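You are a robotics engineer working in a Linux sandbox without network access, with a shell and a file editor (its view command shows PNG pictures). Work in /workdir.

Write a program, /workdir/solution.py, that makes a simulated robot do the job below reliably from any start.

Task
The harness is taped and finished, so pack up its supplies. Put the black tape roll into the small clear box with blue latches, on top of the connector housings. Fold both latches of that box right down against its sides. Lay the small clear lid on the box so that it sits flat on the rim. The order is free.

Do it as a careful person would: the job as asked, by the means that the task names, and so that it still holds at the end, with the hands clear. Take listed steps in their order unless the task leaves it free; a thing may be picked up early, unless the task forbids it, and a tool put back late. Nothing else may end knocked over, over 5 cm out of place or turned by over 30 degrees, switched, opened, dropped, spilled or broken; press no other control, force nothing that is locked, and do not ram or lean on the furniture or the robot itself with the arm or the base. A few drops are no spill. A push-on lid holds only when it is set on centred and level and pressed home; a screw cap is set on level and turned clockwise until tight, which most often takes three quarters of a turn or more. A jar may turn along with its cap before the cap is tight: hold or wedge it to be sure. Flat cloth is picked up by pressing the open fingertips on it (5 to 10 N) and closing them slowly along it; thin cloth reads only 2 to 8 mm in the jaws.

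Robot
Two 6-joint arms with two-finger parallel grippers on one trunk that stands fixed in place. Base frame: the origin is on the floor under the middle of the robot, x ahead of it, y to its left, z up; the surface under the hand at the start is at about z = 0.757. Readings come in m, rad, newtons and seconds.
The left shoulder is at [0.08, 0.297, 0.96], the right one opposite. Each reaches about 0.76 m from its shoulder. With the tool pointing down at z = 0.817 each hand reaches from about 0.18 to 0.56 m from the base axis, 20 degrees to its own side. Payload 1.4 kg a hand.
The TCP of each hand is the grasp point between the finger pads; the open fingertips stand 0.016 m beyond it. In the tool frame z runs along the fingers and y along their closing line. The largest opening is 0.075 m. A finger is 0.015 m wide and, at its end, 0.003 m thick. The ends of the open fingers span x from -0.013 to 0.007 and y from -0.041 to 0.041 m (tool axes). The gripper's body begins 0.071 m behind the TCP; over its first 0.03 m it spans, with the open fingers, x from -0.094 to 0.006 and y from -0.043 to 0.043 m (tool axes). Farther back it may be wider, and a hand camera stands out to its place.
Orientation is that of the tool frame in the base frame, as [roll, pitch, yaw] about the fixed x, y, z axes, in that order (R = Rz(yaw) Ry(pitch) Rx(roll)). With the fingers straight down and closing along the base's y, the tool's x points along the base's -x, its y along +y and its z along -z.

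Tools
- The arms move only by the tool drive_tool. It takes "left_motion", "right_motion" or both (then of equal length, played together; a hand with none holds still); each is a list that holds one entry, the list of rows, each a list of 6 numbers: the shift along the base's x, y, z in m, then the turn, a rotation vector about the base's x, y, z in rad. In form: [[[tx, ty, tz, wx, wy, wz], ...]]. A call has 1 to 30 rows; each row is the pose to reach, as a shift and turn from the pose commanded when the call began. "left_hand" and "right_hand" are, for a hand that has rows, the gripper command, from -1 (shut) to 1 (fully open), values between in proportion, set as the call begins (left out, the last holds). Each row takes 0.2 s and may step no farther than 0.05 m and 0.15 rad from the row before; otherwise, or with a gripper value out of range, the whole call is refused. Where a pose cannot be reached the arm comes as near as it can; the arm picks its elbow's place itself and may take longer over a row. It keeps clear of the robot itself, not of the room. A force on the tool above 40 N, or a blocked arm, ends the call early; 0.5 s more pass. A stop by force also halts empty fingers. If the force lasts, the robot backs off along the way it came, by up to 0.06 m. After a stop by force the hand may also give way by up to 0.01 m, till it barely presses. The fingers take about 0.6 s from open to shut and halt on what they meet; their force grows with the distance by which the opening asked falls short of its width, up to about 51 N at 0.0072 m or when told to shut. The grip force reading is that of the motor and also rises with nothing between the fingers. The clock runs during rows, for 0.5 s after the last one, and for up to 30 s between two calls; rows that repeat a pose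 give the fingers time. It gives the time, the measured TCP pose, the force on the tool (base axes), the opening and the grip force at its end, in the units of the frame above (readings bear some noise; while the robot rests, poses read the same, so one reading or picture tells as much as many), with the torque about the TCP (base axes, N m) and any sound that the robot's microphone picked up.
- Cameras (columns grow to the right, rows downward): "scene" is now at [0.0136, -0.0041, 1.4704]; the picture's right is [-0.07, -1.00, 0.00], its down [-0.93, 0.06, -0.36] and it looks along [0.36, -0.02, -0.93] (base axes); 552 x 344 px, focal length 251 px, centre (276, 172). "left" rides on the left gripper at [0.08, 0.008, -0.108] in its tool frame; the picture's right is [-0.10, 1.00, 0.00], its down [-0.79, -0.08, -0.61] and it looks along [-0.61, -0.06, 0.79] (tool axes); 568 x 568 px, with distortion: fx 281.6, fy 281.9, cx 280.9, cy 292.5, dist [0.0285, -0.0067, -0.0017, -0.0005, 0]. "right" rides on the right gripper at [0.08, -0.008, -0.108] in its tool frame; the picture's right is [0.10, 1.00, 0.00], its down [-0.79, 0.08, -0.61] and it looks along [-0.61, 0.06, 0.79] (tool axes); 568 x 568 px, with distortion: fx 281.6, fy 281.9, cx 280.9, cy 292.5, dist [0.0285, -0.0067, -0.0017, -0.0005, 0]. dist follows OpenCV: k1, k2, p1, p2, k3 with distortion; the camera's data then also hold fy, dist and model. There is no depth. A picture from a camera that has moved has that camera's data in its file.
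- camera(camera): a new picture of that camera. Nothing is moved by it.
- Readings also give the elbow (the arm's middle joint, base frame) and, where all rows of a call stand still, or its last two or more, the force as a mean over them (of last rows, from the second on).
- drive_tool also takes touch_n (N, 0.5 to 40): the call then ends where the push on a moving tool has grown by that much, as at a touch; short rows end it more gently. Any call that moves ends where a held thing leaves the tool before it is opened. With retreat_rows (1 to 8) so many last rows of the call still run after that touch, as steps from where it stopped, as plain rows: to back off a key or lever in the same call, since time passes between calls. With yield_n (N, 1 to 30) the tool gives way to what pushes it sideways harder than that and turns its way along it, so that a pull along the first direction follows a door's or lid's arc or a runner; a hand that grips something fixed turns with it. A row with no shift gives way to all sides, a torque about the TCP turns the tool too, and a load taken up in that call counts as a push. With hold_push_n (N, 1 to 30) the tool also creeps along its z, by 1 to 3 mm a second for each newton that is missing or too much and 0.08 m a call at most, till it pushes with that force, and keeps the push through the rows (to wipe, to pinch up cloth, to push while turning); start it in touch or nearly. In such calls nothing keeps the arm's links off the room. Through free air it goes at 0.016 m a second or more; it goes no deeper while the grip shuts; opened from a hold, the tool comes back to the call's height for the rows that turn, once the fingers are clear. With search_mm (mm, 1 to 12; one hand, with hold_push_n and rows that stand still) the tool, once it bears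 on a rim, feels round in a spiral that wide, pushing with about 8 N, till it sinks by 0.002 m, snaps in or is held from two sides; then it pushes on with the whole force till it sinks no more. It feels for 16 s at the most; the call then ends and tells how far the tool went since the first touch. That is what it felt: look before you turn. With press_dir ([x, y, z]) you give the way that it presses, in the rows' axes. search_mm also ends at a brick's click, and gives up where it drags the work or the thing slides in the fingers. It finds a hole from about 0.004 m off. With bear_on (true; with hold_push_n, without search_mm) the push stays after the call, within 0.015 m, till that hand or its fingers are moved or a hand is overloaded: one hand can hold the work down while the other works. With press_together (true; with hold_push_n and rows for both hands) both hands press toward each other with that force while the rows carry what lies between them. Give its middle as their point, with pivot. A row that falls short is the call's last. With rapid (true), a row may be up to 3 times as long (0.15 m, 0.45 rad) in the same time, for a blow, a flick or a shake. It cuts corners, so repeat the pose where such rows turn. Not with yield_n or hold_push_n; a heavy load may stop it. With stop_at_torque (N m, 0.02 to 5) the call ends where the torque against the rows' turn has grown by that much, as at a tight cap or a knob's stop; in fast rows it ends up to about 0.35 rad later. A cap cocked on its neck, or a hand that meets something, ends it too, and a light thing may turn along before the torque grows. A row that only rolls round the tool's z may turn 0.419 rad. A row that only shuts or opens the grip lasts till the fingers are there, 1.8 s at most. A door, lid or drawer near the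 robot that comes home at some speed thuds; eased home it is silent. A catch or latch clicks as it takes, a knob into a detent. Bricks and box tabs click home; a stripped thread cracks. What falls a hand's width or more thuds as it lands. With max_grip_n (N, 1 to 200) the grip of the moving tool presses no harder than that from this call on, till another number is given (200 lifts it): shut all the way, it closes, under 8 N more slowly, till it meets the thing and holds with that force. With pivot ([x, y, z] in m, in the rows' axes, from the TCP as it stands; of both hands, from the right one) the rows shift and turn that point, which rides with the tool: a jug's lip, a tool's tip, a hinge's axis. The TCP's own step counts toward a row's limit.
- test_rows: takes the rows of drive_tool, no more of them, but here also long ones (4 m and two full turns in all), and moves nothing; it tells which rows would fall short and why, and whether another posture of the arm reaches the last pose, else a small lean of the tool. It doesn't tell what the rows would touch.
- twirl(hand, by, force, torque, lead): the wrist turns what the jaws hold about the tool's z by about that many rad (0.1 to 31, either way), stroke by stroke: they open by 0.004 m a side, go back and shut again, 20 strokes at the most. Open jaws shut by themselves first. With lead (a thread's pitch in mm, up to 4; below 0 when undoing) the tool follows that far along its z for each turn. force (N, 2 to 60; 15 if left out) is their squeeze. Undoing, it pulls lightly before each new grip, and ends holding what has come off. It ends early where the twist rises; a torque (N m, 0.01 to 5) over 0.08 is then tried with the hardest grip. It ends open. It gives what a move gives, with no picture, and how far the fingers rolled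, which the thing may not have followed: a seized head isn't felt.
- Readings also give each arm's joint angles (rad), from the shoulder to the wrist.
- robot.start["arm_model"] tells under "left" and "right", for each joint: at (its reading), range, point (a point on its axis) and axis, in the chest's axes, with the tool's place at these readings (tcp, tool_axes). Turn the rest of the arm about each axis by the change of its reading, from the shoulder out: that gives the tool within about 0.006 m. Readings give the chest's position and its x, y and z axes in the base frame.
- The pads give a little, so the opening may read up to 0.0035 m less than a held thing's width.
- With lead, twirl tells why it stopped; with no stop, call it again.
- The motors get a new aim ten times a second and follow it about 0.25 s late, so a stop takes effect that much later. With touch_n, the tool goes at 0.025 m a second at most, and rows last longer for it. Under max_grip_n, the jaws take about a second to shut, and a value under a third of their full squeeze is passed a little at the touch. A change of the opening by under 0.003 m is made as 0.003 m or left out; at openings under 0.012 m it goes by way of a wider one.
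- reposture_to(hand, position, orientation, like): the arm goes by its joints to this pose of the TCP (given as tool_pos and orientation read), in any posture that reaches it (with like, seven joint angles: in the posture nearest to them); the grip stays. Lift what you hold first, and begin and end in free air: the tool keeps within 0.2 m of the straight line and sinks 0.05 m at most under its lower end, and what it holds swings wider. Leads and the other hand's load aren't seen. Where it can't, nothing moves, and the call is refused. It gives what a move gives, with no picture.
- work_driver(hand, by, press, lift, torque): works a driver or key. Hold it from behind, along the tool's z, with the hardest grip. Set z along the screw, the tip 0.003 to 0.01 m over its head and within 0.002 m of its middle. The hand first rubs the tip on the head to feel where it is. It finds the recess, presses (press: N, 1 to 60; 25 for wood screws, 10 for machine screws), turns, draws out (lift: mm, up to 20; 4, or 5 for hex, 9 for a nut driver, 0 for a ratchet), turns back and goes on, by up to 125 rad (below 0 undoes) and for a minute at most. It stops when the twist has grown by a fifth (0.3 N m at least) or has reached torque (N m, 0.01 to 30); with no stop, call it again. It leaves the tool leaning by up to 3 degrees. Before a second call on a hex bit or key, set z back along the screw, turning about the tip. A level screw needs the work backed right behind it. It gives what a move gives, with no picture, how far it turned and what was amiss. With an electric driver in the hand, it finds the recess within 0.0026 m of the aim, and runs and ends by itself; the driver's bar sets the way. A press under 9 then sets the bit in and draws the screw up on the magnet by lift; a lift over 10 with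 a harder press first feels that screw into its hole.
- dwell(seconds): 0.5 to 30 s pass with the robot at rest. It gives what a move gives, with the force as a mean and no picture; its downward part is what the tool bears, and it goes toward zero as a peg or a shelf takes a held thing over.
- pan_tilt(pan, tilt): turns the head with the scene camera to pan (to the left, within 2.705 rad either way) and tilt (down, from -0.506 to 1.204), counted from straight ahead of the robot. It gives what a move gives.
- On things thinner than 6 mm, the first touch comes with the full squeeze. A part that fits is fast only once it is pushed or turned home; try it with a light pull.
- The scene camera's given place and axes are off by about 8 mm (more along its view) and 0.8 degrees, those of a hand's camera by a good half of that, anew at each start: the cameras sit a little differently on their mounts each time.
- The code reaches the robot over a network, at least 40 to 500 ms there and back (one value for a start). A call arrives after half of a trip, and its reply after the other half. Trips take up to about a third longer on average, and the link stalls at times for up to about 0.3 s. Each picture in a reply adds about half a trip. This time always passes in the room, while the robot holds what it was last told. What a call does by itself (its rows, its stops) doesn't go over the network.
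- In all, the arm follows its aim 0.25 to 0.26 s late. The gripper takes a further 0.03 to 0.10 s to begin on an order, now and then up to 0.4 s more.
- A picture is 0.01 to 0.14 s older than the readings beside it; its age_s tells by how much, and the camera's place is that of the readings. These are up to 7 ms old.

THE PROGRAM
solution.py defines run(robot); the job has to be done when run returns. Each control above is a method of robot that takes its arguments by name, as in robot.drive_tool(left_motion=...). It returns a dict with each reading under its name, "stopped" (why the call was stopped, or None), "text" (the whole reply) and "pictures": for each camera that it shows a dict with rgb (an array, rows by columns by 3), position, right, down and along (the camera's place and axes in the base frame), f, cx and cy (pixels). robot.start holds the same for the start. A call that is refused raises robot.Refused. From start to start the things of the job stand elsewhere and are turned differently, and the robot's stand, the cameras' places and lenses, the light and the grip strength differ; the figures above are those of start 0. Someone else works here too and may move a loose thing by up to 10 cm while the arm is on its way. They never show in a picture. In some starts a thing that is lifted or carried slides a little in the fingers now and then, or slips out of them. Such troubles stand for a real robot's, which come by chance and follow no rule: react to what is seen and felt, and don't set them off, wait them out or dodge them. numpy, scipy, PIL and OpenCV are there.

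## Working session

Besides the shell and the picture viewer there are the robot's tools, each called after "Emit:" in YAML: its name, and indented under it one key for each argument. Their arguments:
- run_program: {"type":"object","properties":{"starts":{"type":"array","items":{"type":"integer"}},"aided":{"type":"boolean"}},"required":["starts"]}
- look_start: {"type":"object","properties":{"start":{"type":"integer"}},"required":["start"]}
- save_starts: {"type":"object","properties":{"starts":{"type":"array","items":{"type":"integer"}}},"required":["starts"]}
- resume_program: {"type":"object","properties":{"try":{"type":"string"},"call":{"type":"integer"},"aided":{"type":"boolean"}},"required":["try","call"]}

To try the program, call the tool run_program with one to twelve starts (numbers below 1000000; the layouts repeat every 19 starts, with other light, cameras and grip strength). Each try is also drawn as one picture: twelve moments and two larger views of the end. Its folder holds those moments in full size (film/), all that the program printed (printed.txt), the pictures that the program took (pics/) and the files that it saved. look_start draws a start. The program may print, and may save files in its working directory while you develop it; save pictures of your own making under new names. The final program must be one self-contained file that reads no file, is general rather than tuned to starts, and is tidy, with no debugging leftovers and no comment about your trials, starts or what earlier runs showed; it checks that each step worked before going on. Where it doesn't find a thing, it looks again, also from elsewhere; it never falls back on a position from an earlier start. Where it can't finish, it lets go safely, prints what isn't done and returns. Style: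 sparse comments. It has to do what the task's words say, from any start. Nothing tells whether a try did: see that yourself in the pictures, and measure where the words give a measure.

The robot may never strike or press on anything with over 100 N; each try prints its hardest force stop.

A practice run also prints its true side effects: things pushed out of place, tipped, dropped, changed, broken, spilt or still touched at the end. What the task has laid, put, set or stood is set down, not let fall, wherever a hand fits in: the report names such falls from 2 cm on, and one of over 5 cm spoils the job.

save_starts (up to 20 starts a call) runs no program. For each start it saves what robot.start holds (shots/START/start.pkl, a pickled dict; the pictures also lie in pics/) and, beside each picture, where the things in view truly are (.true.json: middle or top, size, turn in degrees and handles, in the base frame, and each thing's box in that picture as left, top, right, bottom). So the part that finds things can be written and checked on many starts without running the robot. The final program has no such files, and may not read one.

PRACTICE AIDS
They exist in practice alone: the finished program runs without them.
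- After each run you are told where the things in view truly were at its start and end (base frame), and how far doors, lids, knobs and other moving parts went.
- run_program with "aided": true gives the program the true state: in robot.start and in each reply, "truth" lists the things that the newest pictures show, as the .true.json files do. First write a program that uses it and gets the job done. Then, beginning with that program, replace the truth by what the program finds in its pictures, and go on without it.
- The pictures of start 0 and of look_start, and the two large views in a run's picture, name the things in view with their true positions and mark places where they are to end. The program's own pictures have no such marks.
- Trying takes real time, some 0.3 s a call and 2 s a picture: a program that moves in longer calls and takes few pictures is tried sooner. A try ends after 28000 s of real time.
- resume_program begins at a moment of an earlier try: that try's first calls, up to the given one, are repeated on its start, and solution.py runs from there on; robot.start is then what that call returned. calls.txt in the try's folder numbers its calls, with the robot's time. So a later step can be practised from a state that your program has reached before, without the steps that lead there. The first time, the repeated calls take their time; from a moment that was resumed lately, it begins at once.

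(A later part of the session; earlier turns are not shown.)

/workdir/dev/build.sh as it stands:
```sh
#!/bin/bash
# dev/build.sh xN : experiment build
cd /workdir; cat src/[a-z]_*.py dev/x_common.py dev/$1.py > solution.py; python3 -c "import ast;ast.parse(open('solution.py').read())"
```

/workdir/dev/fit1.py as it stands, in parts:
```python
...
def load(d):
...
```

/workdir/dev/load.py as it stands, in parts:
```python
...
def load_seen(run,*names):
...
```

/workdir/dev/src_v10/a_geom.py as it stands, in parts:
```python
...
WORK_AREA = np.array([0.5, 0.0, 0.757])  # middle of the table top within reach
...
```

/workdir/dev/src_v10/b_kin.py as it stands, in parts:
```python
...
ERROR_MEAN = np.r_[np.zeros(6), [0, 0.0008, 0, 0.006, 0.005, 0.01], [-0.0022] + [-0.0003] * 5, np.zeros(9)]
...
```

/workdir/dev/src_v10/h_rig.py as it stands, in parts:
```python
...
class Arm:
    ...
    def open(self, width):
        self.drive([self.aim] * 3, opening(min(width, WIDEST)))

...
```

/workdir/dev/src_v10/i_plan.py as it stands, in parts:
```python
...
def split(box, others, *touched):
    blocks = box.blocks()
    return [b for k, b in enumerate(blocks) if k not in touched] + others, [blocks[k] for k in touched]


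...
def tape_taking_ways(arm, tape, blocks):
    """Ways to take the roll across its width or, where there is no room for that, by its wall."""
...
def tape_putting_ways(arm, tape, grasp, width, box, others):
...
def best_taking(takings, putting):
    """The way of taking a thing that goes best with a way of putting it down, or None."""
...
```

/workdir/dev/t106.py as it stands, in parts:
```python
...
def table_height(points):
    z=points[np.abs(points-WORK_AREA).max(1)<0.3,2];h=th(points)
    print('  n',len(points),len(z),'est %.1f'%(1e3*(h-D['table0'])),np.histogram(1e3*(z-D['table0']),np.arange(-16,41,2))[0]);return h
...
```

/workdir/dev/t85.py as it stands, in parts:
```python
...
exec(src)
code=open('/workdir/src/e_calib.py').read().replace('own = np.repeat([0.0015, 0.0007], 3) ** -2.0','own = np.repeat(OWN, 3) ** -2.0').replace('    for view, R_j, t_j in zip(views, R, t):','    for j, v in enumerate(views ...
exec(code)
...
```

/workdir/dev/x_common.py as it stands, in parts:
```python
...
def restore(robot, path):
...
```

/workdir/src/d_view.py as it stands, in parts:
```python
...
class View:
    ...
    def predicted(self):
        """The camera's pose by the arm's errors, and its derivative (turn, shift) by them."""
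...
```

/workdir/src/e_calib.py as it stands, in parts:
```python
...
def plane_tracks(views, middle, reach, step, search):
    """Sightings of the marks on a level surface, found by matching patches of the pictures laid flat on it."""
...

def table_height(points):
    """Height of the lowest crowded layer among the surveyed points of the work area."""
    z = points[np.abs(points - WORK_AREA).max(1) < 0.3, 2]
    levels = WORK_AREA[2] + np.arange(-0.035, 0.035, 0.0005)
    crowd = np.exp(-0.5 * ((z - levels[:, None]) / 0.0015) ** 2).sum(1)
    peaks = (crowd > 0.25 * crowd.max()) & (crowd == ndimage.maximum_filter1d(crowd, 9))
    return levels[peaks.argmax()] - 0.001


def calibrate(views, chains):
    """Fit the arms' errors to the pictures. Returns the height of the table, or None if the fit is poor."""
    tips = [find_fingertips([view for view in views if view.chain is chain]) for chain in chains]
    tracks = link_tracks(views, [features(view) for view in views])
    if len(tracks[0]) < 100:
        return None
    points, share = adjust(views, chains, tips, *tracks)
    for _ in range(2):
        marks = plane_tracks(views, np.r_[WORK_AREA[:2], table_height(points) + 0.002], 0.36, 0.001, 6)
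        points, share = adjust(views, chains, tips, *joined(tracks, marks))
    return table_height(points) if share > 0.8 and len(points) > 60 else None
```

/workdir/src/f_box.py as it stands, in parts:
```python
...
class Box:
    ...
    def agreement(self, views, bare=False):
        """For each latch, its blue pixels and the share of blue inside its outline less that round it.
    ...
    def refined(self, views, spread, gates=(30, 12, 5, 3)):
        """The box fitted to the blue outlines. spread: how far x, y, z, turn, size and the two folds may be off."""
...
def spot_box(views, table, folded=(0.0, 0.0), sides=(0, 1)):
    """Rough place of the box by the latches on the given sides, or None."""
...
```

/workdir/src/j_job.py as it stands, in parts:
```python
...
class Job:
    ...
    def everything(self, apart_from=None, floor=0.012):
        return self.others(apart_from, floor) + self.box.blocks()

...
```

```bash
cd /workdir && mkdir -p dev/pts && cat > dev/t107.py <<'E'
exec(open('/workdir/dev/load.py').read())
cv2.setNumThreads(1);part=int(sys.argv[1])
runs=sorted(f.split('/')[1] for f in glob.glob('runs/*/obs0_seen.pkl'))
runs=[r for r in runs if int(r[:3])>=54][part::2]
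_adjust=adjust
def adjust(*a):
    r=_adjust(*a);P.append((r[0],r[1],[(v.t,v.R) for v in V],[c.error.copy() for c in chains]));return r
for run in runs:
    S=[s for s in load_seen(run,'obs0') if s[0]=='obs'];V=[s[1] for s in S];T,O,D=S[-1][2:];P=[]
    chains=list({id(v.chain):v.chain for v in V}.values())
    for c in chains:c.error=ERROR_MEAN.copy()
    for v in V: v.t,v.R=v.predicted()[:2]
    table=calibrate(V,chains)
    pickle.dump((P,table,D['table0'],T),open(f'dev/pts/{run}.pkl','wb'))
E
export OMP_NUM_THREADS=1 OPENBLAS_NUM_THREADS=1; for p in 0 1; do python3 dev/t107.py $p & done; wait; ls dev/pts | wc -l
```

```text
60
```

```bash
cd /workdir && cat > dev/t108.py <<'E'
exec(open('/workdir/dev/load.py').read())
cv2.setNumThreads(1);part=int(sys.argv[1])
for f in sorted(glob.glob('dev/pts/*.pkl'))[part::2]:
    run=f[8:-4];P,table,t0,T=pickle.load(open(f,'rb'))
    V=[s[1] for s in load_seen(run,'obs0') if s[0]=='obs']
    row=[]
    for k in (0,-1):
        pts,share,poses,_=P[k]
        for v,(t,R) in zip(V,poses): v.t,v.R=t,R
        b=spot_box(V,WORK_AREA[2])
        for _ in range(2): b=b.refined(V,[0.007,0.007,0.007,0.07,0,0.02,0.02])
        out=pts[np.linalg.norm((pts-b.centre)[:,:2],axis=1)>0.09]
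        h=table_height(out)
        row+=[(table_height(pts)-t0)*1e3,(h-t0)*1e3,(b.centre[2]-t0)*1e3,np.sum(np.abs(out[:,2]-h-0.001)<0.003)]
    print(run[:3],run[9:],'%5.1f %5.1f %5.1f n%3d | %5.1f %5.1f %5.1f n%3d'%tuple(row),'share %.2f'%share,len(pts),flush=True)
E
export OMP_NUM_THREADS=1 OPENBLAS_NUM_THREADS=1; (for p in 0 1; do python3 dev/t108.py $p & done; wait) | sort > /tmp/o1; cat /tmp/o1
```

```text
054 200  -4.5  -4.5  -3.9 n 31 |  -4.5  -4.5  -4.2 n 73 share 0.93 177
054 201  -2.0  -2.0  -2.6 n 44 |  -1.5  -1.5  -1.7 n 81 share 0.93 165
054 202  -1.5  -1.5  -2.1 n 51 |  -0.5  -0.5  -1.3 n 95 share 0.93 235
054 203  -6.0 -10.0  -6.0 n 20 |  -8.0  -9.5  -6.7 n 57 share 0.89 179
054 204  -3.0  -3.0  -4.6 n 49 |  -4.0  -4.0  -5.6 n 72 share 0.93 196
054 205  -6.0  -6.0  -6.8 n 30 |  -6.5  -6.5  -6.6 n 78 share 0.93 256
054 206  -4.0  -4.0  -3.6 n 52 |  -4.0  -4.0  -3.4 n 87 share 0.93 197
054 207  -2.5  -2.5  -2.8 n 59 |  -3.0  -3.0  -3.4 n 93 share 0.94 246
054 208  -6.0  -6.0  -5.7 n 70 |  -5.5  -5.5  -5.2 n119 share 0.93 404
054 215  -3.5  -3.5  -5.5 n 52 |  -3.5  -3.5  -6.0 n102 share 0.92 241
061 204  -3.0  -3.0  -4.0 n 56 |  -3.0  -3.0  -4.5 n 83 share 0.93 203
061 209  -4.0  -4.5  -2.7 n 27 |  -2.5  -2.5  -2.6 n 73 share 0.92 143
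061 210   1.0   1.0   0.5 n 44 |   2.0   2.0   1.1 n 75 share 0.92 130
061 211  -4.5  -4.5  -4.1 n 29 |  -3.5  -3.5  -3.2 n 56 share 0.96 152
061 212  -2.5  -2.5  -3.7 n 51 |  -2.5  -2.5  -3.8 n 85 share 0.92 167
061 213  -3.5  -3.5  -3.9 n 65 |  -4.0  -4.0  -4.2 n 98 share 0.92 208
061 214  -4.5  -4.5  -5.2 n 50 |  -4.5  -4.5  -5.1 n 95 share 0.92 329
061 216  -4.5  -4.5  -5.8 n 72 |  -3.5  -3.5  -5.2 n108 share 0.92 308
062 217  -4.0  -4.0  -6.1 n 50 |  -4.0  -3.5  -6.0 n 82 share 0.93 228
062 218  -4.0  -4.0  -4.9 n 50 |  -4.5  -4.5  -5.2 n 84 share 0.93 211
062 219  -4.0  -4.0  -3.3 n 44 |  -3.5  -3.5  -2.9 n 85 share 0.93 225
062 220  -3.5  -3.5  -3.2 n 82 |  -3.5  -3.5  -3.5 n129 share 0.92 303
062 221  -0.5  -0.5  -1.0 n 73 |  -2.0  -2.0  -2.7 n117 share 0.93 274
062 222  -6.0  -9.5  -5.5 n 21 |  -8.5  -9.0  -6.0 n 53 share 0.95 209
062 223  -3.5  -3.5  -5.1 n 54 |  -4.5  -4.5  -5.8 n 84 share 0.92 220
062 224  -5.5  -5.5  -6.2 n 34 |  -6.0  -5.5  -6.7 n 77 share 0.93 252
062 225  -2.5  -2.5  -2.4 n 45 |  -1.5  -1.5  -2.0 n 94 share 0.93 250
062 226  -2.5  -2.5  -3.5 n 59 |  -3.5  -3.5  -3.7 n 89 share 0.92 248
066 311  -2.0  -2.0  -2.6 n 81 |  -1.5  -1.5  -2.5 n131 share 0.94 312
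066 312  -4.5  -4.5  -6.1 n 62 |  -5.0  -5.5  -6.6 n100 share 0.94 253
066 317  -6.5 -11.5  -6.7 n 15 |  -7.5  -9.0  -7.2 n 34 share 0.92 184
066 318  -3.0  -3.0  -4.6 n 59 |  -3.5  -3.5  -4.9 n 88 share 0.90 223
066 343  -1.0  -1.0  -1.1 n 65 |   0.5   0.5   0.5 n 87 share 0.94 153
066 365  -6.0  -6.0  -6.6 n 52 |  -6.0  -6.0  -5.9 n 81 share 0.92 210
067 343   0.0   0.0  -0.5 n 37 |   2.0   2.0   1.9 n 75 share 0.94 136
067 400  -0.5  -1.0  -1.7 n 42 |  -0.5  -0.5  -1.2 n 64 share 0.93 120
067 401  -2.0  -2.0  -2.3 n 63 |  -3.5  -3.5  -3.6 n 94 share 0.94 255
067 402  -2.5  -2.5  -3.1 n 38 |  -3.0  -3.0  -3.8 n 75 share 0.93 180
067 403  -5.0  -5.0  -5.3 n 53 |  -5.5  -5.5  -5.6 n 86 share 0.92 187
067 404  -2.0  -2.0  -3.1 n 69 |  -3.0  -3.0  -4.2 n103 share 0.94 312
067 405  -2.0  -2.0  -3.3 n 56 |  -2.5  -2.5  -3.5 n104 share 0.91 283
068 411  -1.5  -1.5  -1.1 n 42 |  -3.0  -3.0  -3.6 n 79 share 0.93 172
068 412  -6.0  -7.0  -5.0 n 17 |  -7.5  -9.0  -6.5 n 37 share 0.93 200
068 413  -3.5  -3.5  -5.5 n 65 |  -3.5  -3.5  -5.5 n 98 share 0.91 258
068 414  -5.0  -5.0  -5.7 n 27 |  -5.0  -5.0  -5.7 n 69 share 0.93 237
068 415  -2.0  -2.0  -1.9 n 43 |  -4.0  -4.0  -3.8 n 77 share 0.95 198
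068 416  -2.5  -2.5  -2.7 n 69 |  -3.0  -3.0  -3.2 n119 share 0.94 218
069 403  -6.0  -6.0  -5.3 n 45 |  -5.0  -5.0  -4.8 n 81 share 0.94 184
069 406  -3.0  -3.0  -4.0 n 70 |  -2.0  -2.0  -3.9 n110 share 0.93 283
069 407  -4.5  -4.5  -6.5 n 35 |  -5.5  -5.5  -7.4 n 70 share 0.94 162
069 408  -1.5  -1.5  -2.3 n 61 |  -3.0  -3.0  -3.5 n 90 share 0.93 280
069 409  -3.0  -3.0  -2.8 n 51 |  -3.5  -3.5  -3.0 n 83 share 0.93 268
069 410  -3.5  -3.5  -2.8 n 69 |  -2.5  -2.5  -2.5 n117 share 0.93 270
070 403  -4.0  -4.0  -3.7 n 43 |  -5.0  -5.0  -4.4 n 87 share 0.95 185
070 411  -3.0  -3.0  -2.2 n 58 |  -2.0  -2.0  -2.2 n 92 share 0.92 200
070 412   6.0  -8.0  -5.9 n 16 |   6.0  -8.0  -6.1 n 17 share 0.95 183
070 413  -4.0  -4.0  -5.7 n 51 |  -4.0  -4.0  -5.9 n 77 share 0.90 234
070 414  -4.0  -4.0  -4.2 n 28 |  -3.5  -3.5  -4.0 n 74 share 0.93 236
070 415  -4.5  -4.5  -3.6 n 48 |  -5.0  -4.5  -3.7 n 81 share 0.96 187
070 416  -1.5  -1.5  -1.5 n 49 |  -2.5  -2.5  -2.7 n106 share 0.94 207
```

```bash
cd /workdir && python3 - <<'E'
def sub(p,a,b):
    s=open(p).read(); assert s.count(a)==1,(p,a); open(p,'w').write(s.replace(a,b))
p='src/e_calib.py'
sub(p,'''def table_height(points):
    """Height of the lowest crowded layer among the surveyed points of the work area."""
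    z = points[np.abs(points - WORK_AREA).max(1) < 0.3, 2]
    levels = WORK_AREA[2] + np.arange(-0.035, 0.035, 0.0005)
''','''def table_levels(views):
    """Heights at which the table may be: about that of the box's foot, if the box can be made out."""
    if box := spot_box(views, WORK_AREA[2]):
        for _ in range(2):
            box = box.refined(views, [0.007, 0.007, 0.007, 0.07, 0, 0.02, 0.02])
        if box.agreement(views)[1].min() > 0.65:
            return box.centre[2] + np.arange(-0.002, 0.006, 0.0005)
    return WORK_AREA[2] + np.arange(-0.035, 0.035, 0.0005)


def table_height(points, levels):
    """The lowest of the levels at which the surveyed points of the work area crowd."""
    z = points[np.abs(points - WORK_AREA).max(1) < 0.3, 2]
''')
sub(p,'''    for _ in range(2):
        marks = plane_tracks(views, np.r_[WORK_AREA[:2], table_height(points) + 0.002], 0.36, 0.001, 6)
''','''    levels = table_levels(views)
    for _ in range(2):
        marks = plane_tracks(views, np.r_[WORK_AREA[:2], table_height(points, levels) + 0.002], 0.36, 0.001, 6)
''')
sub(p,"return table_height(points) if","return table_height(points, levels) if")
E
cat > dev/t109.py <<'E'
exec(open('/workdir/dev/load.py').read())
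cv2.setNumThreads(1);part=int(sys.argv[1])
for f in sorted(glob.glob('dev/pts/*.pkl'))[part::2]:
    run=f[8:-4];P,table,t0,T=pickle.load(open(f,'rb'))
    V=[s[1] for s in load_seen(run,'obs0') if s[0]=='obs']
    for v,(t,R) in zip(V,P[0][2]): v.t,v.R=t,R
    L=table_levels(V)
    print(run[9:],len(L),'%.1f'%(1e3*(table_height(P[-1][0],L)-table)),end=' | ',flush=True)
E
export OMP_NUM_THREADS=1 OPENBLAS_NUM_THREADS=1; (for p in 0 1; do python3 dev/t109.py $p > /tmp/o$p & done; wait); cat /tmp/o0 /tmp/o1
cat > dev/t110.py <<'E'
exec(open('/workdir/dev/load.py').read())
np.set_printoptions(precision=3)
class R:
    Refused=Exception
    start=pickle.load(open(glob.glob('/workdir/shots/*/start.pkl')[0],'rb'))
job=restore(R,sys.argv[1])
print(job.table,job.tape.top,job.box.centre, job.tester(job.tape.top[None]))
blocks,others=job.everything(job.tape,-0.005),job.others(job.tape)
for arm in job.arms:
    W=tape_taking_ways(arm,job.tape,blocks);print(arm.name,len(W),[(round(w.cost,2),w.width) for w in W[:5]])
way = best_taking((way for arm in job.arms for way in tape_taking_ways(arm, job.tape, blocks)), lambda way: tape_putting_ways(way.arm, job.tape, way.poses[1], way.width, job.box, others))
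print(way and way.cost)
E
echo; python3 dev/t110.py runs/068_start412/obs0.pkl;  python3 dev/t110.py runs/070_start412/obs19.pkl
```

```text
200 16 -0.4 | 202 16 -0.1 | 204 16 -0.1 | 206 16 -0.1 | 208 16 0.3 | 204 16 -0.0 | 210 16 0.0 | 212 16 -0.2 | 214 16 -0.2 | 217 16 0.4 | 219 16 0.2 | 221 16 0.0 | 223 16 -0.1 | 225 16 0.1 | 311 16 0.4 | 317 16 -0.2 | 343 16 -0.1 | 343 16 -0.0 | 401 16 0.2 | 403 16 -0.3 | 405 16 -0.3 | 412 16 0.0 | 414 16 -0.2 | 416 16 -0.2 | 406 16 0.0 | 408 16 -0.3 | 410 16 -0.3 | 411 16 -0.2 | 413 16 0.3 | 415 16 0.4 | 201 16 -0.1 | 203 16 0.0 | 205 16 0.2 | 207 16 -0.3 | 215 16 -0.0 | 209 16 -0.2 | 211 16 -0.1 | 213 16 -0.4 | 216 16 0.2 | 218 16 0.1 | 220 16 -0.2 | 222 16 0.0 | 224 16 -0.2 | 226 16 0.0 | 312 16 -0.1 | 318 16 0.4 | 365 16 -0.1 | 400 16 0.3 | 402 16 -0.1 | 404 16 -0.1 | 411 16 -0.1 | 413 16 0.0 | 415 16 0.1 | 403 16 -0.3 | 407 16 -0.0 | 409 16 0.2 | 403 16 0.3 | 412 16 -12.9 | 414 16 -0.2 | 416 16 -0.0 | 
0.7515000000000001 [ 0.705 -0.121  0.767] [0.502 0.102 0.753] [0.034]
left 0 []
right 7 [(np.float64(2.88), 0.042), (np.float64(2.88), 0.042), (np.float64(2.89), 0.042), (np.float64(2.91), 0.042), (np.float64(2.93), 0.075)]
2.87854640632576
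0.765 [ 0.705 -0.121  0.767] [0.498 0.091 0.764] [0.014]
left 0 []
right 0 []
None
```

```bash
cd /workdir && bash dev/build.sh x12; grep -A12 "^obs. .*" runs/070_start411/log.txt | grep -E "^(over|home|grasped|lid|  tape|Setback)" | cut -c1-200 | tail -12; grep -B3 "Setback: the box is not" runs/070_start41[34]/log.txt | cut -c1-260
```

```text
  tape [ 4.  4. 17.] -0.00 lid [ -1.   1. -10.] -0.1 0.45 0.98 | true tape -3 -1 z 23 yaw 82 tilt 0  lid -2 -15 z 65 yaw -1 tilt 0
  tape [ 4.  3. 17.] -0.00 lid [ -2.   2. -10.] 0.9 0.28 0.67 | true tape -3 -1 z 23 yaw 82 tilt 0  lid -2 -15 z 65 yaw -1 tilt 0
lid 1.11 (array([ -2.,  -1., -10.]), 3.9) (array([ -2.,   2., -10.]), 0.9)
grasped  l tipz 61.9  lid -8 -15 z 65 yaw -1 tilt 0 w 5.5 F [-2.  1.  1.] | box [0.528, 0.043] -61.0 tilt 0
Setback: a thing slipped from the left hand.
  tape [ 5.  4. 17.] 0.00 lid [ -1.   3. -10.] 0.6 0.39 0.94 | true tape -3 -1 z 23 yaw 82 tilt 0  lid -12 -16 z 65 yaw 0 tilt 0
  tape [ 5.  4. 17.] -0.00 lid [ -0.   2. -10.] -0.7 0.35 0.59 | true tape -3 -1 z 23 yaw 82 tilt 0  lid -12 -16 z 65 yaw 0 tilt 0
lid 1.7 (array([  6.,  10., -10.]), -4.1) (array([ -0.,   2., -10.]), -0.7)
grasped  r tipz 68.5  lid -14 -15 z 65 yaw -1 tilt 0 w 5.3 F [-0.  0.  2.] | box [0.528, 0.043] -61.0 tilt 0
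over     r tipz 72.0  lid -2 -4 z 65 yaw 0 tilt 0 w 5.3 F [8. 4. 2.] | box [0.528, 0.043] -61.0 tilt 0
home     r tipz 70.9  lid -3 -4 z 65 yaw 0 tilt 0 w 5.3 F [4. 2. 4.] | box [0.528, 0.043] -61.0 tilt 0
  tape [ 5.  4. 18.] -0.00 lid [ 0.  0. -9.] 0.7 0.37 0.86 | true tape -3 -1 z 23 yaw 82 tilt 0  lid -3 -4 z 65 yaw 0 tilt 0
runs/070_start413/log.txt-chk err -2 2 -0.6 folds 52 179 true 66 180 agree [0.81 0.93] box 569 49 -136
runs/070_start413/log.txt-took r w 2.5; held r w 2.5; chk err -1 9 0.7 folds 54 178 true 66 180 agree [0.85 0.93] box 568 50 -137
runs/070_start413/log.txt-2 a 59 o 22; 2 a 99 o 24; 2 a 180 o 18; chk err 1 -4 0.6 folds 145 178 true 66 180 agree [0.31 0.86] box 568 49 -137
runs/070_start413/log.txt:Setback: the box is not as it was expected.
--
runs/070_start414/log.txt-chk err -2 -7 0.4 folds 86 178 true 68 180 agree [0.74 0.86] box 520 42 -142
runs/070_start414/log.txt-2 a 74 o 20; 2 a 81 o 19; 5 a 87 o 20; 7 a 88 o 20; 10 a 100 o 20; 10 a 111 o 19; 10 a 116 o 18; 12 a 116 o 17; 15 a 180 o 11; eased 73 0.9; chk err -1 -4 -0.1 folds 162 178 true 180 180 agree [0.75 0.84] box 519 41 -141
runs/070_start414/log.txt-eased 60 1.2; chk err 0 2 0.2 folds 162 176 true 180 180 agree [0.35 0.92] box 519 39 -143
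runs/070_start414/log.txt:Setback: the box is not as it was expected.
```

Emit:
run_program:
  starts: [412,417,418,419,420,421,422]
  aided: true

```text
start 412: the program ran to its end; ended at 685 s after 353 calls; force stops 0; side effects: none; picture: runs/071_start412/film.png
truly, at the start (base frame, m): left latch of the small parts box middle [0.524, 0.163, 0.823], turned to 180.0 degrees (shut 0.0, open 180.0); right latch of the small parts box middle [0.476, 0.047, 0.823], turned to 180.0 degrees (shut 0.0, open 180.0); insulating tape middle [0.705, -0.119, 0.769], turned -23.0 degrees; small parts box middle [0.5, 0.105, 0.787], turned -113.0 degrees; small box lid middle [0.46, -0.168, 0.769], turned -164.0 degrees; small box rim top [0.5, 0.105, 0.814], turned -113.0 degrees; connector housing middle [0.446, 0.095, 0.768], turned 175.0 degrees; connector housing middle [0.474, 0.083, 0.768], turned -14.0 degrees; connector housing middle [0.458, 0.123, 0.768], turned 154.0 degrees; connector housing middle [0.502, 0.071, 0.768], turned -4.0 degrees; connector housing middle [0.486, 0.111, 0.768], turned -94.0 degrees; connector housing middle [0.53, 0.059, 0.768], turned -136.0 degrees; connector housing middle [0.47, 0.151, 0.768], turned -112.0 degrees; connector housing middle [0.514, 0.099, 0.768], turned -113.0 degrees; connector housing middle [0.498, 0.139, 0.768], turned 136.0 degrees; connector housing middle [0.542, 0.087, 0.768], turned -44.0 degrees
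truly, at the end (base frame, m): left latch of the small parts box middle [0.521, 0.169, 0.793], turned to -0.0 degrees (shut 0.0, open 180.0); right latch of the small parts box middle [0.47, 0.05, 0.793], turned to -0.0 degrees (shut 0.0, open 180.0); insulating tape middle [0.493, 0.108, 0.782], turned 43.0 degrees; small parts box middle [0.496, 0.11, 0.787], turned -113.0 degrees; small box lid middle [0.494, 0.109, 0.824], turned -113.0 degrees; small box rim top [0.496, 0.11, 0.814], turned -113.0 degrees
truly, parts that move: left latch of the small parts box turns from 0 (shut) to 180 (open) degrees: 180 at the start, -0 to 180 on the way, -0 at the end; right latch of the small parts box turns from 0 (shut) to 180 (open) degrees: 180 at the start, -0 to 180 on the way, -0 at the end; tester power switch turns from -22 (shut) to 22 (open) degrees: -22 at the start, -22 to -22 on the way, -22 at the end; test button slides from 0 (shut) to 4 (open) mm: -0 at the start, -0 to -0 on the way, -0 at the end
['a thing slipped from the right hand.'] []  lid 2 -1 z 65 yaw 0 tilt 0

start 417: the program ran to its end; ended at 593 s after 318 calls; force stops 0; side effects: none; picture: runs/071_start417/film.png
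truly, at the start (base frame, m): left latch of the small parts box middle [0.54, -0.047, 0.819], turned to 180.0 degrees (shut 0.0, open 180.0); right latch of the small parts box middle [0.487, -0.162, 0.819], turned to 180.0 degrees (shut 0.0, open 180.0); insulating tape middle [0.475, -0.31, 0.765], turned 72.0 degrees; small parts box middle [0.514, -0.105, 0.783], turned -115.0 degrees; small box lid middle [0.317, -0.24, 0.765], turned 16.0 degrees; small box rim top [0.514, -0.105, 0.81], turned -115.0 degrees; connector housing middle [0.459, -0.113, 0.764], turned 174.0 degrees; connector housing middle [0.485, -0.058, 0.764], turned -114.0 degrees; connector housing middle [0.487, -0.126, 0.764], turned -16.0 degrees; connector housing middle [0.472, -0.086, 0.764], turned 152.0 degrees; connector housing middle [0.515, -0.139, 0.764], turned -6.0 degrees; grey lead terminal farther from the olive bench middle [0.545, -0.284, 0.757], turned 160.0 degrees; connector housing middle [0.5, -0.098, 0.764], turned -96.0 degrees; connector housing middle [0.512, -0.071, 0.764], turned 134.0 degrees; connector housing middle [0.543, -0.151, 0.764], turned -138.0 degrees; connector housing middle [0.527, -0.111, 0.764], turned -115.0 degrees
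truly, at the end (base frame, m): left latch of the small parts box middle [0.542, -0.047, 0.79], turned to -0.0 degrees (shut 0.0, open 180.0); right latch of the small parts box middle [0.486, -0.164, 0.79], turned to -0.0 degrees (shut 0.0, open 180.0); insulating tape middle [0.514, -0.103, 0.779], turned 72.0 degrees; small parts box middle [0.514, -0.105, 0.783], turned -115.0 degrees; small box lid middle [0.51, -0.103, 0.82], turned 64.0 degrees; small box rim top [0.514, -0.105, 0.81], turned -115.0 degrees
truly, parts that move: left latch of the small parts box turns from 0 (shut) to 180 (open) degrees: 180 at the start, -0 to 180 on the way, -0 at the end; right latch of the small parts box turns from 0 (shut) to 180 (open) degrees: 180 at the start, -0 to 180 on the way, -0 at the end; tester power switch turns from -22 (shut) to 22 (open) degrees: -22 at the start, -22 to -22 on the way, -22 at the end; test button slides from 0 (shut) to 4 (open) mm: -0 at the start, -0 to -0 on the way, -0 at the end
[] []  lid -0 -4 z 65 yaw -1 tilt 0

start 418: the program ran to its end; ended at 800 s after 364 calls; force stops 0; side effects: none; picture: runs/071_start418/film.png
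truly, at the start (base frame, m): left latch of the small parts box middle [0.498, 0.196, 0.821], turned to 180.0 degrees (shut 0.0, open 180.0); right latch of the small parts box middle [0.424, 0.094, 0.821], turned to 180.0 degrees (shut 0.0, open 180.0); insulating tape middle [0.48, -0.212, 0.766], turned 19.0 degrees; small parts box middle [0.461, 0.145, 0.785], turned -126.0 degrees; small box lid middle [0.388, -0.03, 0.767], turned 120.0 degrees; small box rim top [0.461, 0.145, 0.812], turned -126.0 degrees; connector housing middle [0.424, 0.172, 0.766], turned 141.0 degrees; connector housing middle [0.406, 0.147, 0.766], turned 162.0 degrees; connector housing middle [0.441, 0.197, 0.766], turned -125.0 degrees; connector housing middle [0.448, 0.154, 0.766], turned -107.0 degrees; connector housing middle [0.43, 0.13, 0.766], turned -27.0 degrees; connector housing middle [0.466, 0.179, 0.766], turned 123.0 degrees; connector housing middle [0.473, 0.136, 0.766], turned -126.0 degrees; connector housing middle [0.455, 0.112, 0.766], turned -17.0 degrees; connector housing middle [0.491, 0.161, 0.766], turned 32.0 degrees; small black harness plug middle [0.504, 0.304, 0.76], turned 137.0 degrees
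truly, at the end (base frame, m): left latch of the small parts box middle [0.499, 0.197, 0.792], turned to -0.0 degrees (shut 0.0, open 180.0); right latch of the small parts box middle [0.422, 0.093, 0.792], turned to -0.0 degrees (shut 0.0, open 180.0); insulating tape middle [0.46, 0.144, 0.78], turned 19.0 degrees; small parts box middle [0.461, 0.145, 0.785], turned -126.0 degrees; small box lid middle [0.458, 0.146, 0.822], turned 53.0 degrees; small box rim top [0.461, 0.145, 0.812], turned -126.0 degrees
truly, parts that move: left latch of the small parts box turns from 0 (shut) to 180 (open) degrees: 180 at the start, -0 to 180 on the way, -0 at the end; right latch of the small parts box turns from 0 (shut) to 180 (open) degrees: 180 at the start, -0 to 180 on the way, -0 at the end; tester power switch turns from -22 (shut) to 22 (open) degrees: -22 at the start, -22 to -22 on the way, -22 at the end; test button slides from 0 (shut) to 4 (open) mm: -0 at the start, -0 to -0 on the way, -0 at the end
[] []  lid 1 -3 z 65 yaw -1 tilt 0

start 419: the program ran to its end; ended at 1204 s after 612 calls; force stops 0; side effects: none; picture: runs/071_start419/film.png
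truly, at the start (base frame, m): left latch of the small parts box middle [0.555, 0.182, 0.825], turned to 180.0 degrees (shut 0.0, open 180.0); right latch of the small parts box middle [0.436, 0.222, 0.825], turned to 180.0 degrees (shut 0.0, open 180.0); insulating tape middle [0.665, -0.026, 0.77], turned 11.0 degrees; small parts box middle [0.495, 0.202, 0.789], turned 161.0 degrees; small box lid middle [0.339, 0.052, 0.771], turned 57.0 degrees; small box rim top [0.495, 0.202, 0.816], turned 161.0 degrees; connector housing middle [0.462, 0.198, 0.77], turned -90.0 degrees; connector housing middle [0.471, 0.226, 0.77], turned -100.0 degrees; connector housing middle [0.452, 0.169, 0.77], turned 138.0 degrees; connector housing middle [0.481, 0.255, 0.77], turned 90.0 degrees; connector housing middle [0.491, 0.188, 0.77], turned 161.0 degrees; connector housing middle [0.5, 0.217, 0.77], turned -180.0 degrees; connector housing middle [0.481, 0.159, 0.77], turned -130.0 degrees; connector housing middle [0.51, 0.246, 0.77], turned 68.0 degrees; connector housing middle [0.519, 0.178, 0.77], turned -40.0 degrees; connector housing middle [0.529, 0.207, 0.77], turned 50.0 degrees
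truly, at the end (base frame, m): left latch of the small parts box middle [0.557, 0.18, 0.796], turned to -0.0 degrees (shut 0.0, open 180.0); right latch of the small parts box middle [0.434, 0.222, 0.796], turned to -0.0 degrees (shut 0.0, open 180.0); insulating tape middle [0.48, 0.175, 0.784], turned 67.0 degrees; small parts box middle [0.495, 0.201, 0.789], turned 161.0 degrees; small box lid middle [0.494, 0.2, 0.826], turned -19.0 degrees; small box rim top [0.495, 0.201, 0.816], turned 161.0 degrees; connector housing middle [0.48, 0.251, 0.77], turned 90.0 degrees; connector housing middle [0.47, 0.222, 0.77], turned -99.0 degrees; connector housing middle [0.463, 0.195, 0.77], turned -89.0 degrees; connector housing middle [0.508, 0.243, 0.77], turned 67.0 degrees
truly, parts that move: left latch of the small parts box turns from 0 (shut) to 180 (open) degrees: 180 at the start, -0 to 180 on the way, -0 at the end; right latch of the small parts box turns from 0 (shut) to 180 (open) degrees: 180 at the start, -0 to 180 on the way, -0 at the end; tester power switch turns from -22 (shut) to 22 (open) degrees: -22 at the start, -22 to -22 on the way, -22 at the end; test button slides from 0 (shut) to 4 (open) mm: -0 at the start, -0 to -0 on the way, -0 at the end
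['the right arm did not get through: out of reach.', 'a latch did not go far enough.', 'the box is not as it was expected.', 'the box is not as it was expected.', 'the lid is not where it was seen.'] []  lid 1 1 z 65 yaw 0 tilt 0

start 420: the program ran to its end; ended at 727 s after 351 calls; force stops 0; side effects: none; picture: runs/071_start420/film.png
truly, at the start (base frame, m): left latch of the small parts box middle [0.535, 0.155, 0.82], turned to 180.0 degrees (shut 0.0, open 180.0); right latch of the small parts box middle [0.455, 0.057, 0.82], turned to 180.0 degrees (shut 0.0, open 180.0); insulating tape middle [0.474, -0.172, 0.765], turned 116.0 degrees; small parts box middle [0.495, 0.106, 0.784], turned -129.0 degrees; small box lid middle [0.326, -0.115, 0.767], turned 142.0 degrees; small box rim top [0.495, 0.106, 0.811], turned -129.0 degrees; connector housing middle [0.441, 0.112, 0.765], turned 159.0 degrees; connector housing middle [0.46, 0.135, 0.765], turned 137.0 degrees; connector housing middle [0.464, 0.092, 0.765], turned -31.0 degrees; connector housing middle [0.479, 0.159, 0.765], turned -129.0 degrees; connector housing middle [0.484, 0.116, 0.765], turned -110.0 degrees; connector housing middle [0.488, 0.073, 0.765], turned -20.0 degrees; connector housing middle [0.503, 0.139, 0.765], turned 119.0 degrees; connector housing middle [0.507, 0.096, 0.765], turned -130.0 degrees; connector housing middle [0.511, 0.053, 0.765], turned -153.0 degrees; connector housing middle [0.527, 0.12, 0.765], turned 29.0 degrees
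truly, at the end (base frame, m): left latch of the small parts box middle [0.544, 0.151, 0.791], turned to -0.0 degrees (shut 0.0, open 180.0); right latch of the small parts box middle [0.46, 0.052, 0.791], turned to -0.0 degrees (shut 0.0, open 180.0); insulating tape middle [0.503, 0.101, 0.779], turned 119.0 degrees; small parts box middle [0.502, 0.102, 0.784], turned -130.0 degrees; small box lid middle [0.501, 0.1, 0.822], turned -131.0 degrees; small box rim top [0.502, 0.102, 0.811], turned -130.0 degrees
truly, parts that move: left latch of the small parts box turns from 0 (shut) to 180 (open) degrees: 180 at the start, -0 to 180 on the way, -0 at the end; right latch of the small parts box turns from 0 (shut) to 180 (open) degrees: 180 at the start, -0 to 180 on the way, -0 at the end; test button slides from 0 (shut) to 4 (open) mm: -0 at the start, -0 to -0 on the way, -0 at the end; tester power switch turns from -22 (shut) to 22 (open) degrees: -22 at the start, -22 to -22 on the way, -22 at the end
[] []  lid 2 1 z 65 yaw -1 tilt 0

start 421: the program ran to its end; ended at 828 s after 412 calls; force stops 0; side effects: none; picture: runs/071_start421/film.png
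truly, at the start (base frame, m): left latch of the small parts box middle [0.605, 0.087, 0.833], turned to 180.0 degrees (shut 0.0, open 180.0); right latch of the small parts box middle [0.485, 0.124, 0.833], turned to 180.0 degrees (shut 0.0, open 180.0); insulating tape middle [0.638, -0.168, 0.778], turned -126.0 degrees; small parts box middle [0.545, 0.105, 0.796], turned 163.0 degrees; small box lid middle [0.357, -0.04, 0.779], turned 84.0 degrees; small box rim top [0.545, 0.105, 0.824], turned 163.0 degrees; connector housing middle [0.511, 0.1, 0.778], turned -88.0 degrees; connector housing middle [0.502, 0.071, 0.778], turned 140.0 degrees; connector housing middle [0.52, 0.129, 0.778], turned -99.0 degrees; connector housing middle [0.529, 0.158, 0.778], turned 91.0 degrees; connector housing middle [0.54, 0.091, 0.778], turned 162.0 degrees; connector housing middle [0.531, 0.062, 0.778], turned -128.0 degrees; connector housing middle [0.55, 0.12, 0.778], turned -178.0 degrees; connector housing middle [0.559, 0.149, 0.778], turned 70.0 degrees; connector housing middle [0.57, 0.082, 0.778], turned -39.0 degrees; connector housing middle [0.561, 0.052, 0.778], turned -83.0 degrees
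truly, at the end (base frame, m): left latch of the small parts box middle [0.61, 0.091, 0.803], turned to -0.0 degrees (shut 0.0, open 180.0); right latch of the small parts box middle [0.486, 0.13, 0.803], turned to -0.0 degrees (shut 0.0, open 180.0); insulating tape middle [0.559, 0.107, 0.792], turned -61.0 degrees; small parts box middle [0.548, 0.111, 0.796], turned 162.0 degrees; small box lid middle [0.546, 0.108, 0.834], turned 162.0 degrees; small box rim top [0.548, 0.111, 0.824], turned 162.0 degrees
truly, parts that move: left latch of the small parts box turns from 0 (shut) to 180 (open) degrees: 180 at the start, -0 to 180 on the way, -0 at the end; right latch of the small parts box turns from 0 (shut) to 180 (open) degrees: 180 at the start, -0 to 180 on the way, -0 at the end; tester power switch turns from -22 (shut) to 22 (open) degrees: -22 at the start, -22 to -22 on the way, -22 at the end; test button slides from 0 (shut) to 4 (open) mm: -0 at the start, -0 to -0 on the way, -0 at the end
[] []  lid 1 3 z 65 yaw 0 tilt 0

start 422: the program ran to its end; ended at 701 s after 352 calls; force stops 0; side effects: none; picture: runs/071_start422/film.png
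truly, at the start (base frame, m): left latch of the small parts box middle [0.481, 0.146, 0.829], turned to 180.0 degrees (shut 0.0, open 180.0); right latch of the small parts box middle [0.533, 0.031, 0.829], turned to 180.0 degrees (shut 0.0, open 180.0); insulating tape middle [0.54, -0.1, 0.775], turned -14.0 degrees; small parts box middle [0.507, 0.088, 0.793], turned -65.0 degrees; small box lid middle [0.396, -0.247, 0.775], turned 168.0 degrees; small box rim top [0.507, 0.088, 0.82], turned -65.0 degrees; connector housing middle [0.452, 0.097, 0.774], turned -65.0 degrees; connector housing middle [0.48, 0.11, 0.774], turned -177.0 degrees; connector housing middle [0.465, 0.069, 0.774], turned -159.0 degrees; connector housing middle [0.493, 0.082, 0.774], turned -46.0 degrees; connector housing middle [0.508, 0.122, 0.774], turned 93.0 degrees; connector housing middle [0.478, 0.042, 0.774], turned -137.0 degrees; connector housing middle [0.521, 0.095, 0.774], turned -66.0 degrees; connector housing middle [0.506, 0.054, 0.774], turned 33.0 degrees; connector housing middle [0.536, 0.135, 0.774], turned 48.0 degrees; connector housing middle [0.533, 0.067, 0.774], turned 44.0 degrees
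truly, at the end (base frame, m): left latch of the small parts box middle [0.476, 0.144, 0.8], turned to -0.0 degrees (shut 0.0, open 180.0); right latch of the small parts box middle [0.536, 0.029, 0.8], turned to -0.0 degrees (shut 0.0, open 180.0); insulating tape middle [0.504, 0.087, 0.788], turned -59.0 degrees; small parts box middle [0.506, 0.087, 0.793], turned -63.0 degrees; small box lid middle [0.505, 0.086, 0.83], turned 118.0 degrees; small box rim top [0.506, 0.087, 0.82], turned -63.0 degrees
truly, parts that move: left latch of the small parts box turns from 0 (shut) to 180 (open) degrees: 180 at the start, -0 to 180 on the way, -0 at the end; right latch of the small parts box turns from 0 (shut) to 180 (open) degrees: 180 at the start, -0 to 180 on the way, -0 at the end; tester power switch turns from -22 (shut) to 22 (open) degrees: -22 at the start, -22 to -22 on the way, -22 at the end; test button slides from 0 (shut) to 4 (open) mm: -0 at the start, -0 to -0 on the way, -0 at the end
['the tape is not where it was seen.'] []  lid 0 -1 z 65 yaw 1 tilt 0
```

```bash
cd /workdir; grep -v SNAPSHOT runs/071_start419/log.txt | cut -c1-235 | grep -v "^  tape" | head -70
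```

```text
obs0 27 err 0 0 0.2 folds -0 -3 true 0 0 agree [0.91 0.82] box 495 202 161
chk err 1 1 0.3 folds -1 -5 true 0 0 agree [0.94 0.91] box 495 202 161
took l w 2.6; held l w 2.8; chk err -2 0 -1.2 folds -1 -6 true 0 0 agree [0.74 0.76] box 494 201 161
pinched r w 8.6; tilted r w 8.6; chk err -2 1 -1.4 folds 51 -6 true 52 0 agree [0.7  0.72] box 493 201 161
   TEXT 85 right hand out of reach, approached as far as the arm can: row 15 (row 15: the arm would meet the other arm; short by 0.022 m and 0.035 rad)
Setback: the right arm did not get through: out of reach.
eased 45 1.6; obs1 8 err 5 2 -0.3 folds 94 12 true 52 0 agree [0.7  0.42] box 493 201 161
chk err -3 3 0.4 folds 94 12 true 52 0 agree [1.   0.82] box 493 201 161
took l w 2.6; held l w 2.6; chk err 1 5 -0.4 folds 94 11 true 52 0 agree [0.43 0.87] box 494 201 162
2 a 41 o 15; 5 a 40 o 17; 7 a 49 o 21; 7 a 51 o 18; 10 a 68 o 25; 10 a 83 o 26; 10 a 90 o 26; 10 a 101 o 28; eased 98 1.8; chk err 2 8 0.6 folds 114 11 true 110 0 agree [0.96 0.82] box 492 200 162
eased 71 2.1; chk err 1 -3 -0.0 folds 114 10 true 110 0 agree [0.64 0.92] box 492 200 162
took l w 2.6; held l w 2.6; chk err 1 5 -1.9 folds 113 10 true 110 0 agree [0.94 0.91] box 490 196 163
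2 a 94 o 22; 2 a 97 o 21; 5 a 98 o 22; 7 a 101 o 23; 10 a 106 o 23; 12 a 118 o 23; 12 a 124 o 20; 15 a 156 o 18; eased 123 1.0; chk err 1 5 -0.7 folds 148 10 true 154 0 agree [0.94 0.91] box 489 195 163
eased 72 2.5; chk err -4 3 0.1 folds 148 8 true 154 0 agree [0.78 0.72] box 489 195 163
bite     l tip 2 -12 folds [172.   0.] w 17.8 F [-1.  0.  5.] | box [0.481, 0.198] 162.0 tilt 4
flat     l tip -1 -15 folds [180.   0.] w 12.4 F [-1. -0.  1.] | box [0.482, 0.198] 163.0 tilt 0
chk err -0 0 -0.9 folds 178 6 true 180 0 agree [0.92 0.9 ] box 482 198 163
chk err 0 1 -0.3 folds 178 5 true 180 0 agree [0.91 0.72] box 482 198 163
took l w 2.6; chk err -1 -3 -0.3 folds 179 4 true 180 0 agree [0.92 0.6 ] box 483 203 140
chk err 0 -1 0.4 folds 179 5 true 180 0 agree [0.93 0.75] box 483 203 140
took l w 2.8; held l w 2.6; chk err -2 5 0.5 folds 177 6 true 180 0 agree [0.96 0.43] box 480 200 141
pinched r w 8.8; tilted r w 8.6; chk err 8 5 0.3 folds 177 71 true 180 67 agree [0.98 0.76] box 479 198 141
chk err 11 4 -1.9 folds 176 71 true 180 67 agree [0.9  0.87] box 479 198 141
2 a 58 o 27; chk err 11 -0 -0.3 folds 175 67 true 180 67 agree [0.93 0.91] box 478 198 141
eased 37 1.9; chk err 1 2 0.6 folds 179 67 true 180 67 agree [0.91 0.91] box 478 197 141
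took l w 2.8; held l w 2.8; chk err 4 -2 -0.6 folds 178 67 true 180 67 agree [0.96 0.84] box 475 196 142
2 a 68 o 27; chk err 4 0 -0.5 folds 178 69 true 180 67 agree [0.91 0.87] box 474 195 142
chk err -0 0 0.3 folds 180 70 true 180 67 agree [0.93 0.9 ] box 474 195 142
took l w 2.8; held l w 2.8; chk err 8 1 0.3 folds 178 70 true 180 67 agree [0.9  0.86] box 470 192 142
2 a 58 o 27; chk err 9 1 0.3 folds 177 69 true 180 67 agree [0.94 0.87] box 469 191 142
Setback: a latch did not go far enough.
obs2 8 err -3 -0 0.2 folds 179 72 true 180 67 agree [0.89 0.84] box 469 191 142
chk err -1 1 0.5 folds 180 72 true 180 67 agree [0.92 0.94] box 469 191 142
took l w 2.8; held l w 2.8; chk err 7 6 -1.6 folds 180 72 true 180 67 agree [0.86 0.86] box 468 190 143
2 a 58 o 19; 2 a 59 o 19; 5 a 61 o 19; 7 a 62 o 20; 10 a 66 o 21; 12 a 67 o 21; 15 a 70 o 21; 17 a 111 o 26; 17 a 156 o 16; eased 132 1.4; chk err 11 1 -1.3 folds 177 140 true 180 135 agree [0.86 0.92] box 466 188 143
chk err 0 -2 0.2 folds 177 139 true 180 135 agree [0.94 0.93] box 466 188 143
bite     l tip 4 -20 folds [180. 164.] w 17.8 F [-0.  1.  3.] | box [0.473, 0.183] 143.0 tilt 0
flat     l tip -4 -15 folds [180. 180.] w 11.6 F [-6.  2.  0.] | box [0.467, 0.187] 143.0 tilt 0
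chk err 2 -2 -0.3 folds 176 180 true 180 180 agree [0.93 0.9 ] box 467 187 143
obs3 8 err 2 1 -0.8 folds 180 183 true 180 180 agree [0.85 0.77] box 467 187 143
chk err -1 0 0.2 folds 180 178 true 180 180 agree [0.92 0.86] box 467 187 143
took l w 2.6; chk err 0 1 0.2 folds 179 178 true 180 180 agree [0.93 0.93] box 495 201 161
obs4 8 err -1 -0 0.1 folds 178 178 true 180 180 agree [0.91 1.  ] box 495 201 161
tape (array([7., 1., 6.]), 0.208) (array([-4., -1.,  7.]), 0.004) tape -235 159 z 9 yaw 30 tilt 0
grasped  r tipz 9.2 tape -232 162 z 9 yaw 25 tilt 1 w 14.4 F [3. 2. 2.] | box [0.495, 0.201] 161.0 tilt 0
chk err 5 -0 1.4 folds 179 181 true 180 180 agree [0.43 0.3 ] box 495 201 161
Setback: the box is not as it was expected.
obs5 4 err -2 1 0.6 folds 180 180 true 180 180 agree [0.95 1.  ] box 495 201 161
chk err 5 -0 -0.6 folds 180 178 true 180 180 agree [0.49 0.41] box 495 201 161
Setback: the box is not as it was expected.
obs6 4 err -1 0 0.5 folds 180 180 true 180 180 agree [0.96 1.  ] box 495 201 161
chk err 3 1 1.4 folds 179 182 true 180 180 agree [0.44 0.36] box 495 201 161
lowered  r tipz 29.0 tape 1 25 z 28 yaw 85 tilt 1 w 14.4 F [-4. -3. -2.] | box [0.495, 0.201] 161.0 tilt 0
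obs7 8 err -0 -1 0.2 folds 178 178 true 180 180 agree [0.82 0.93] box 495 201 161
lid -0.02 (array([ 49.,  99., -10.]), 4.2) (array([ 45.,  91., -10.]), 0.7)
Setback: the lid is not where it was seen.
   TEXT 553 right hand out of reach, approached as far as the arm can: row 1 (row 1: the arm can't take that pose from this posture; short by 0.01 m and 0.017 rad)
obs8 8 err -1 -1 0.1 folds 180 180 true 180 180 agree [0.94 0.86] box 495 201 161
lid 0.85 (array([ -2.,   3., -10.]), 0.3) (array([ -1.,   1., -10.]), -1.0)
grasped  l tipz 10.8  lid 111 288 z 11 yaw 74 tilt 1 w 5.4 F [-1.  1.  2.] | box [0.495, 0.201] 161.0 tilt 0
tape (array([ 2.,  0., 10.]), 0.088) (array([-1.,  0.,  9.]), 0.017) tape 6 29 z 23 yaw 86 tilt 0
over     l tipz 69.4  lid 3 2 z 73 yaw 0 tilt 2 w 5.4 F [ 1. -1. -2.] | box [0.495, 0.201] 161.0 tilt 0
home     l tipz 62.7  lid 1 1 z 68 yaw 0 tilt 1 w 5.4 F [-8.  2.  0.] | box [0.495, 0.201] 161.0 tilt 0
obs9 8 err -2 -1 0.2 folds 180 180 true 180 180 agree [0.77 0.99] box 495 201 161
```

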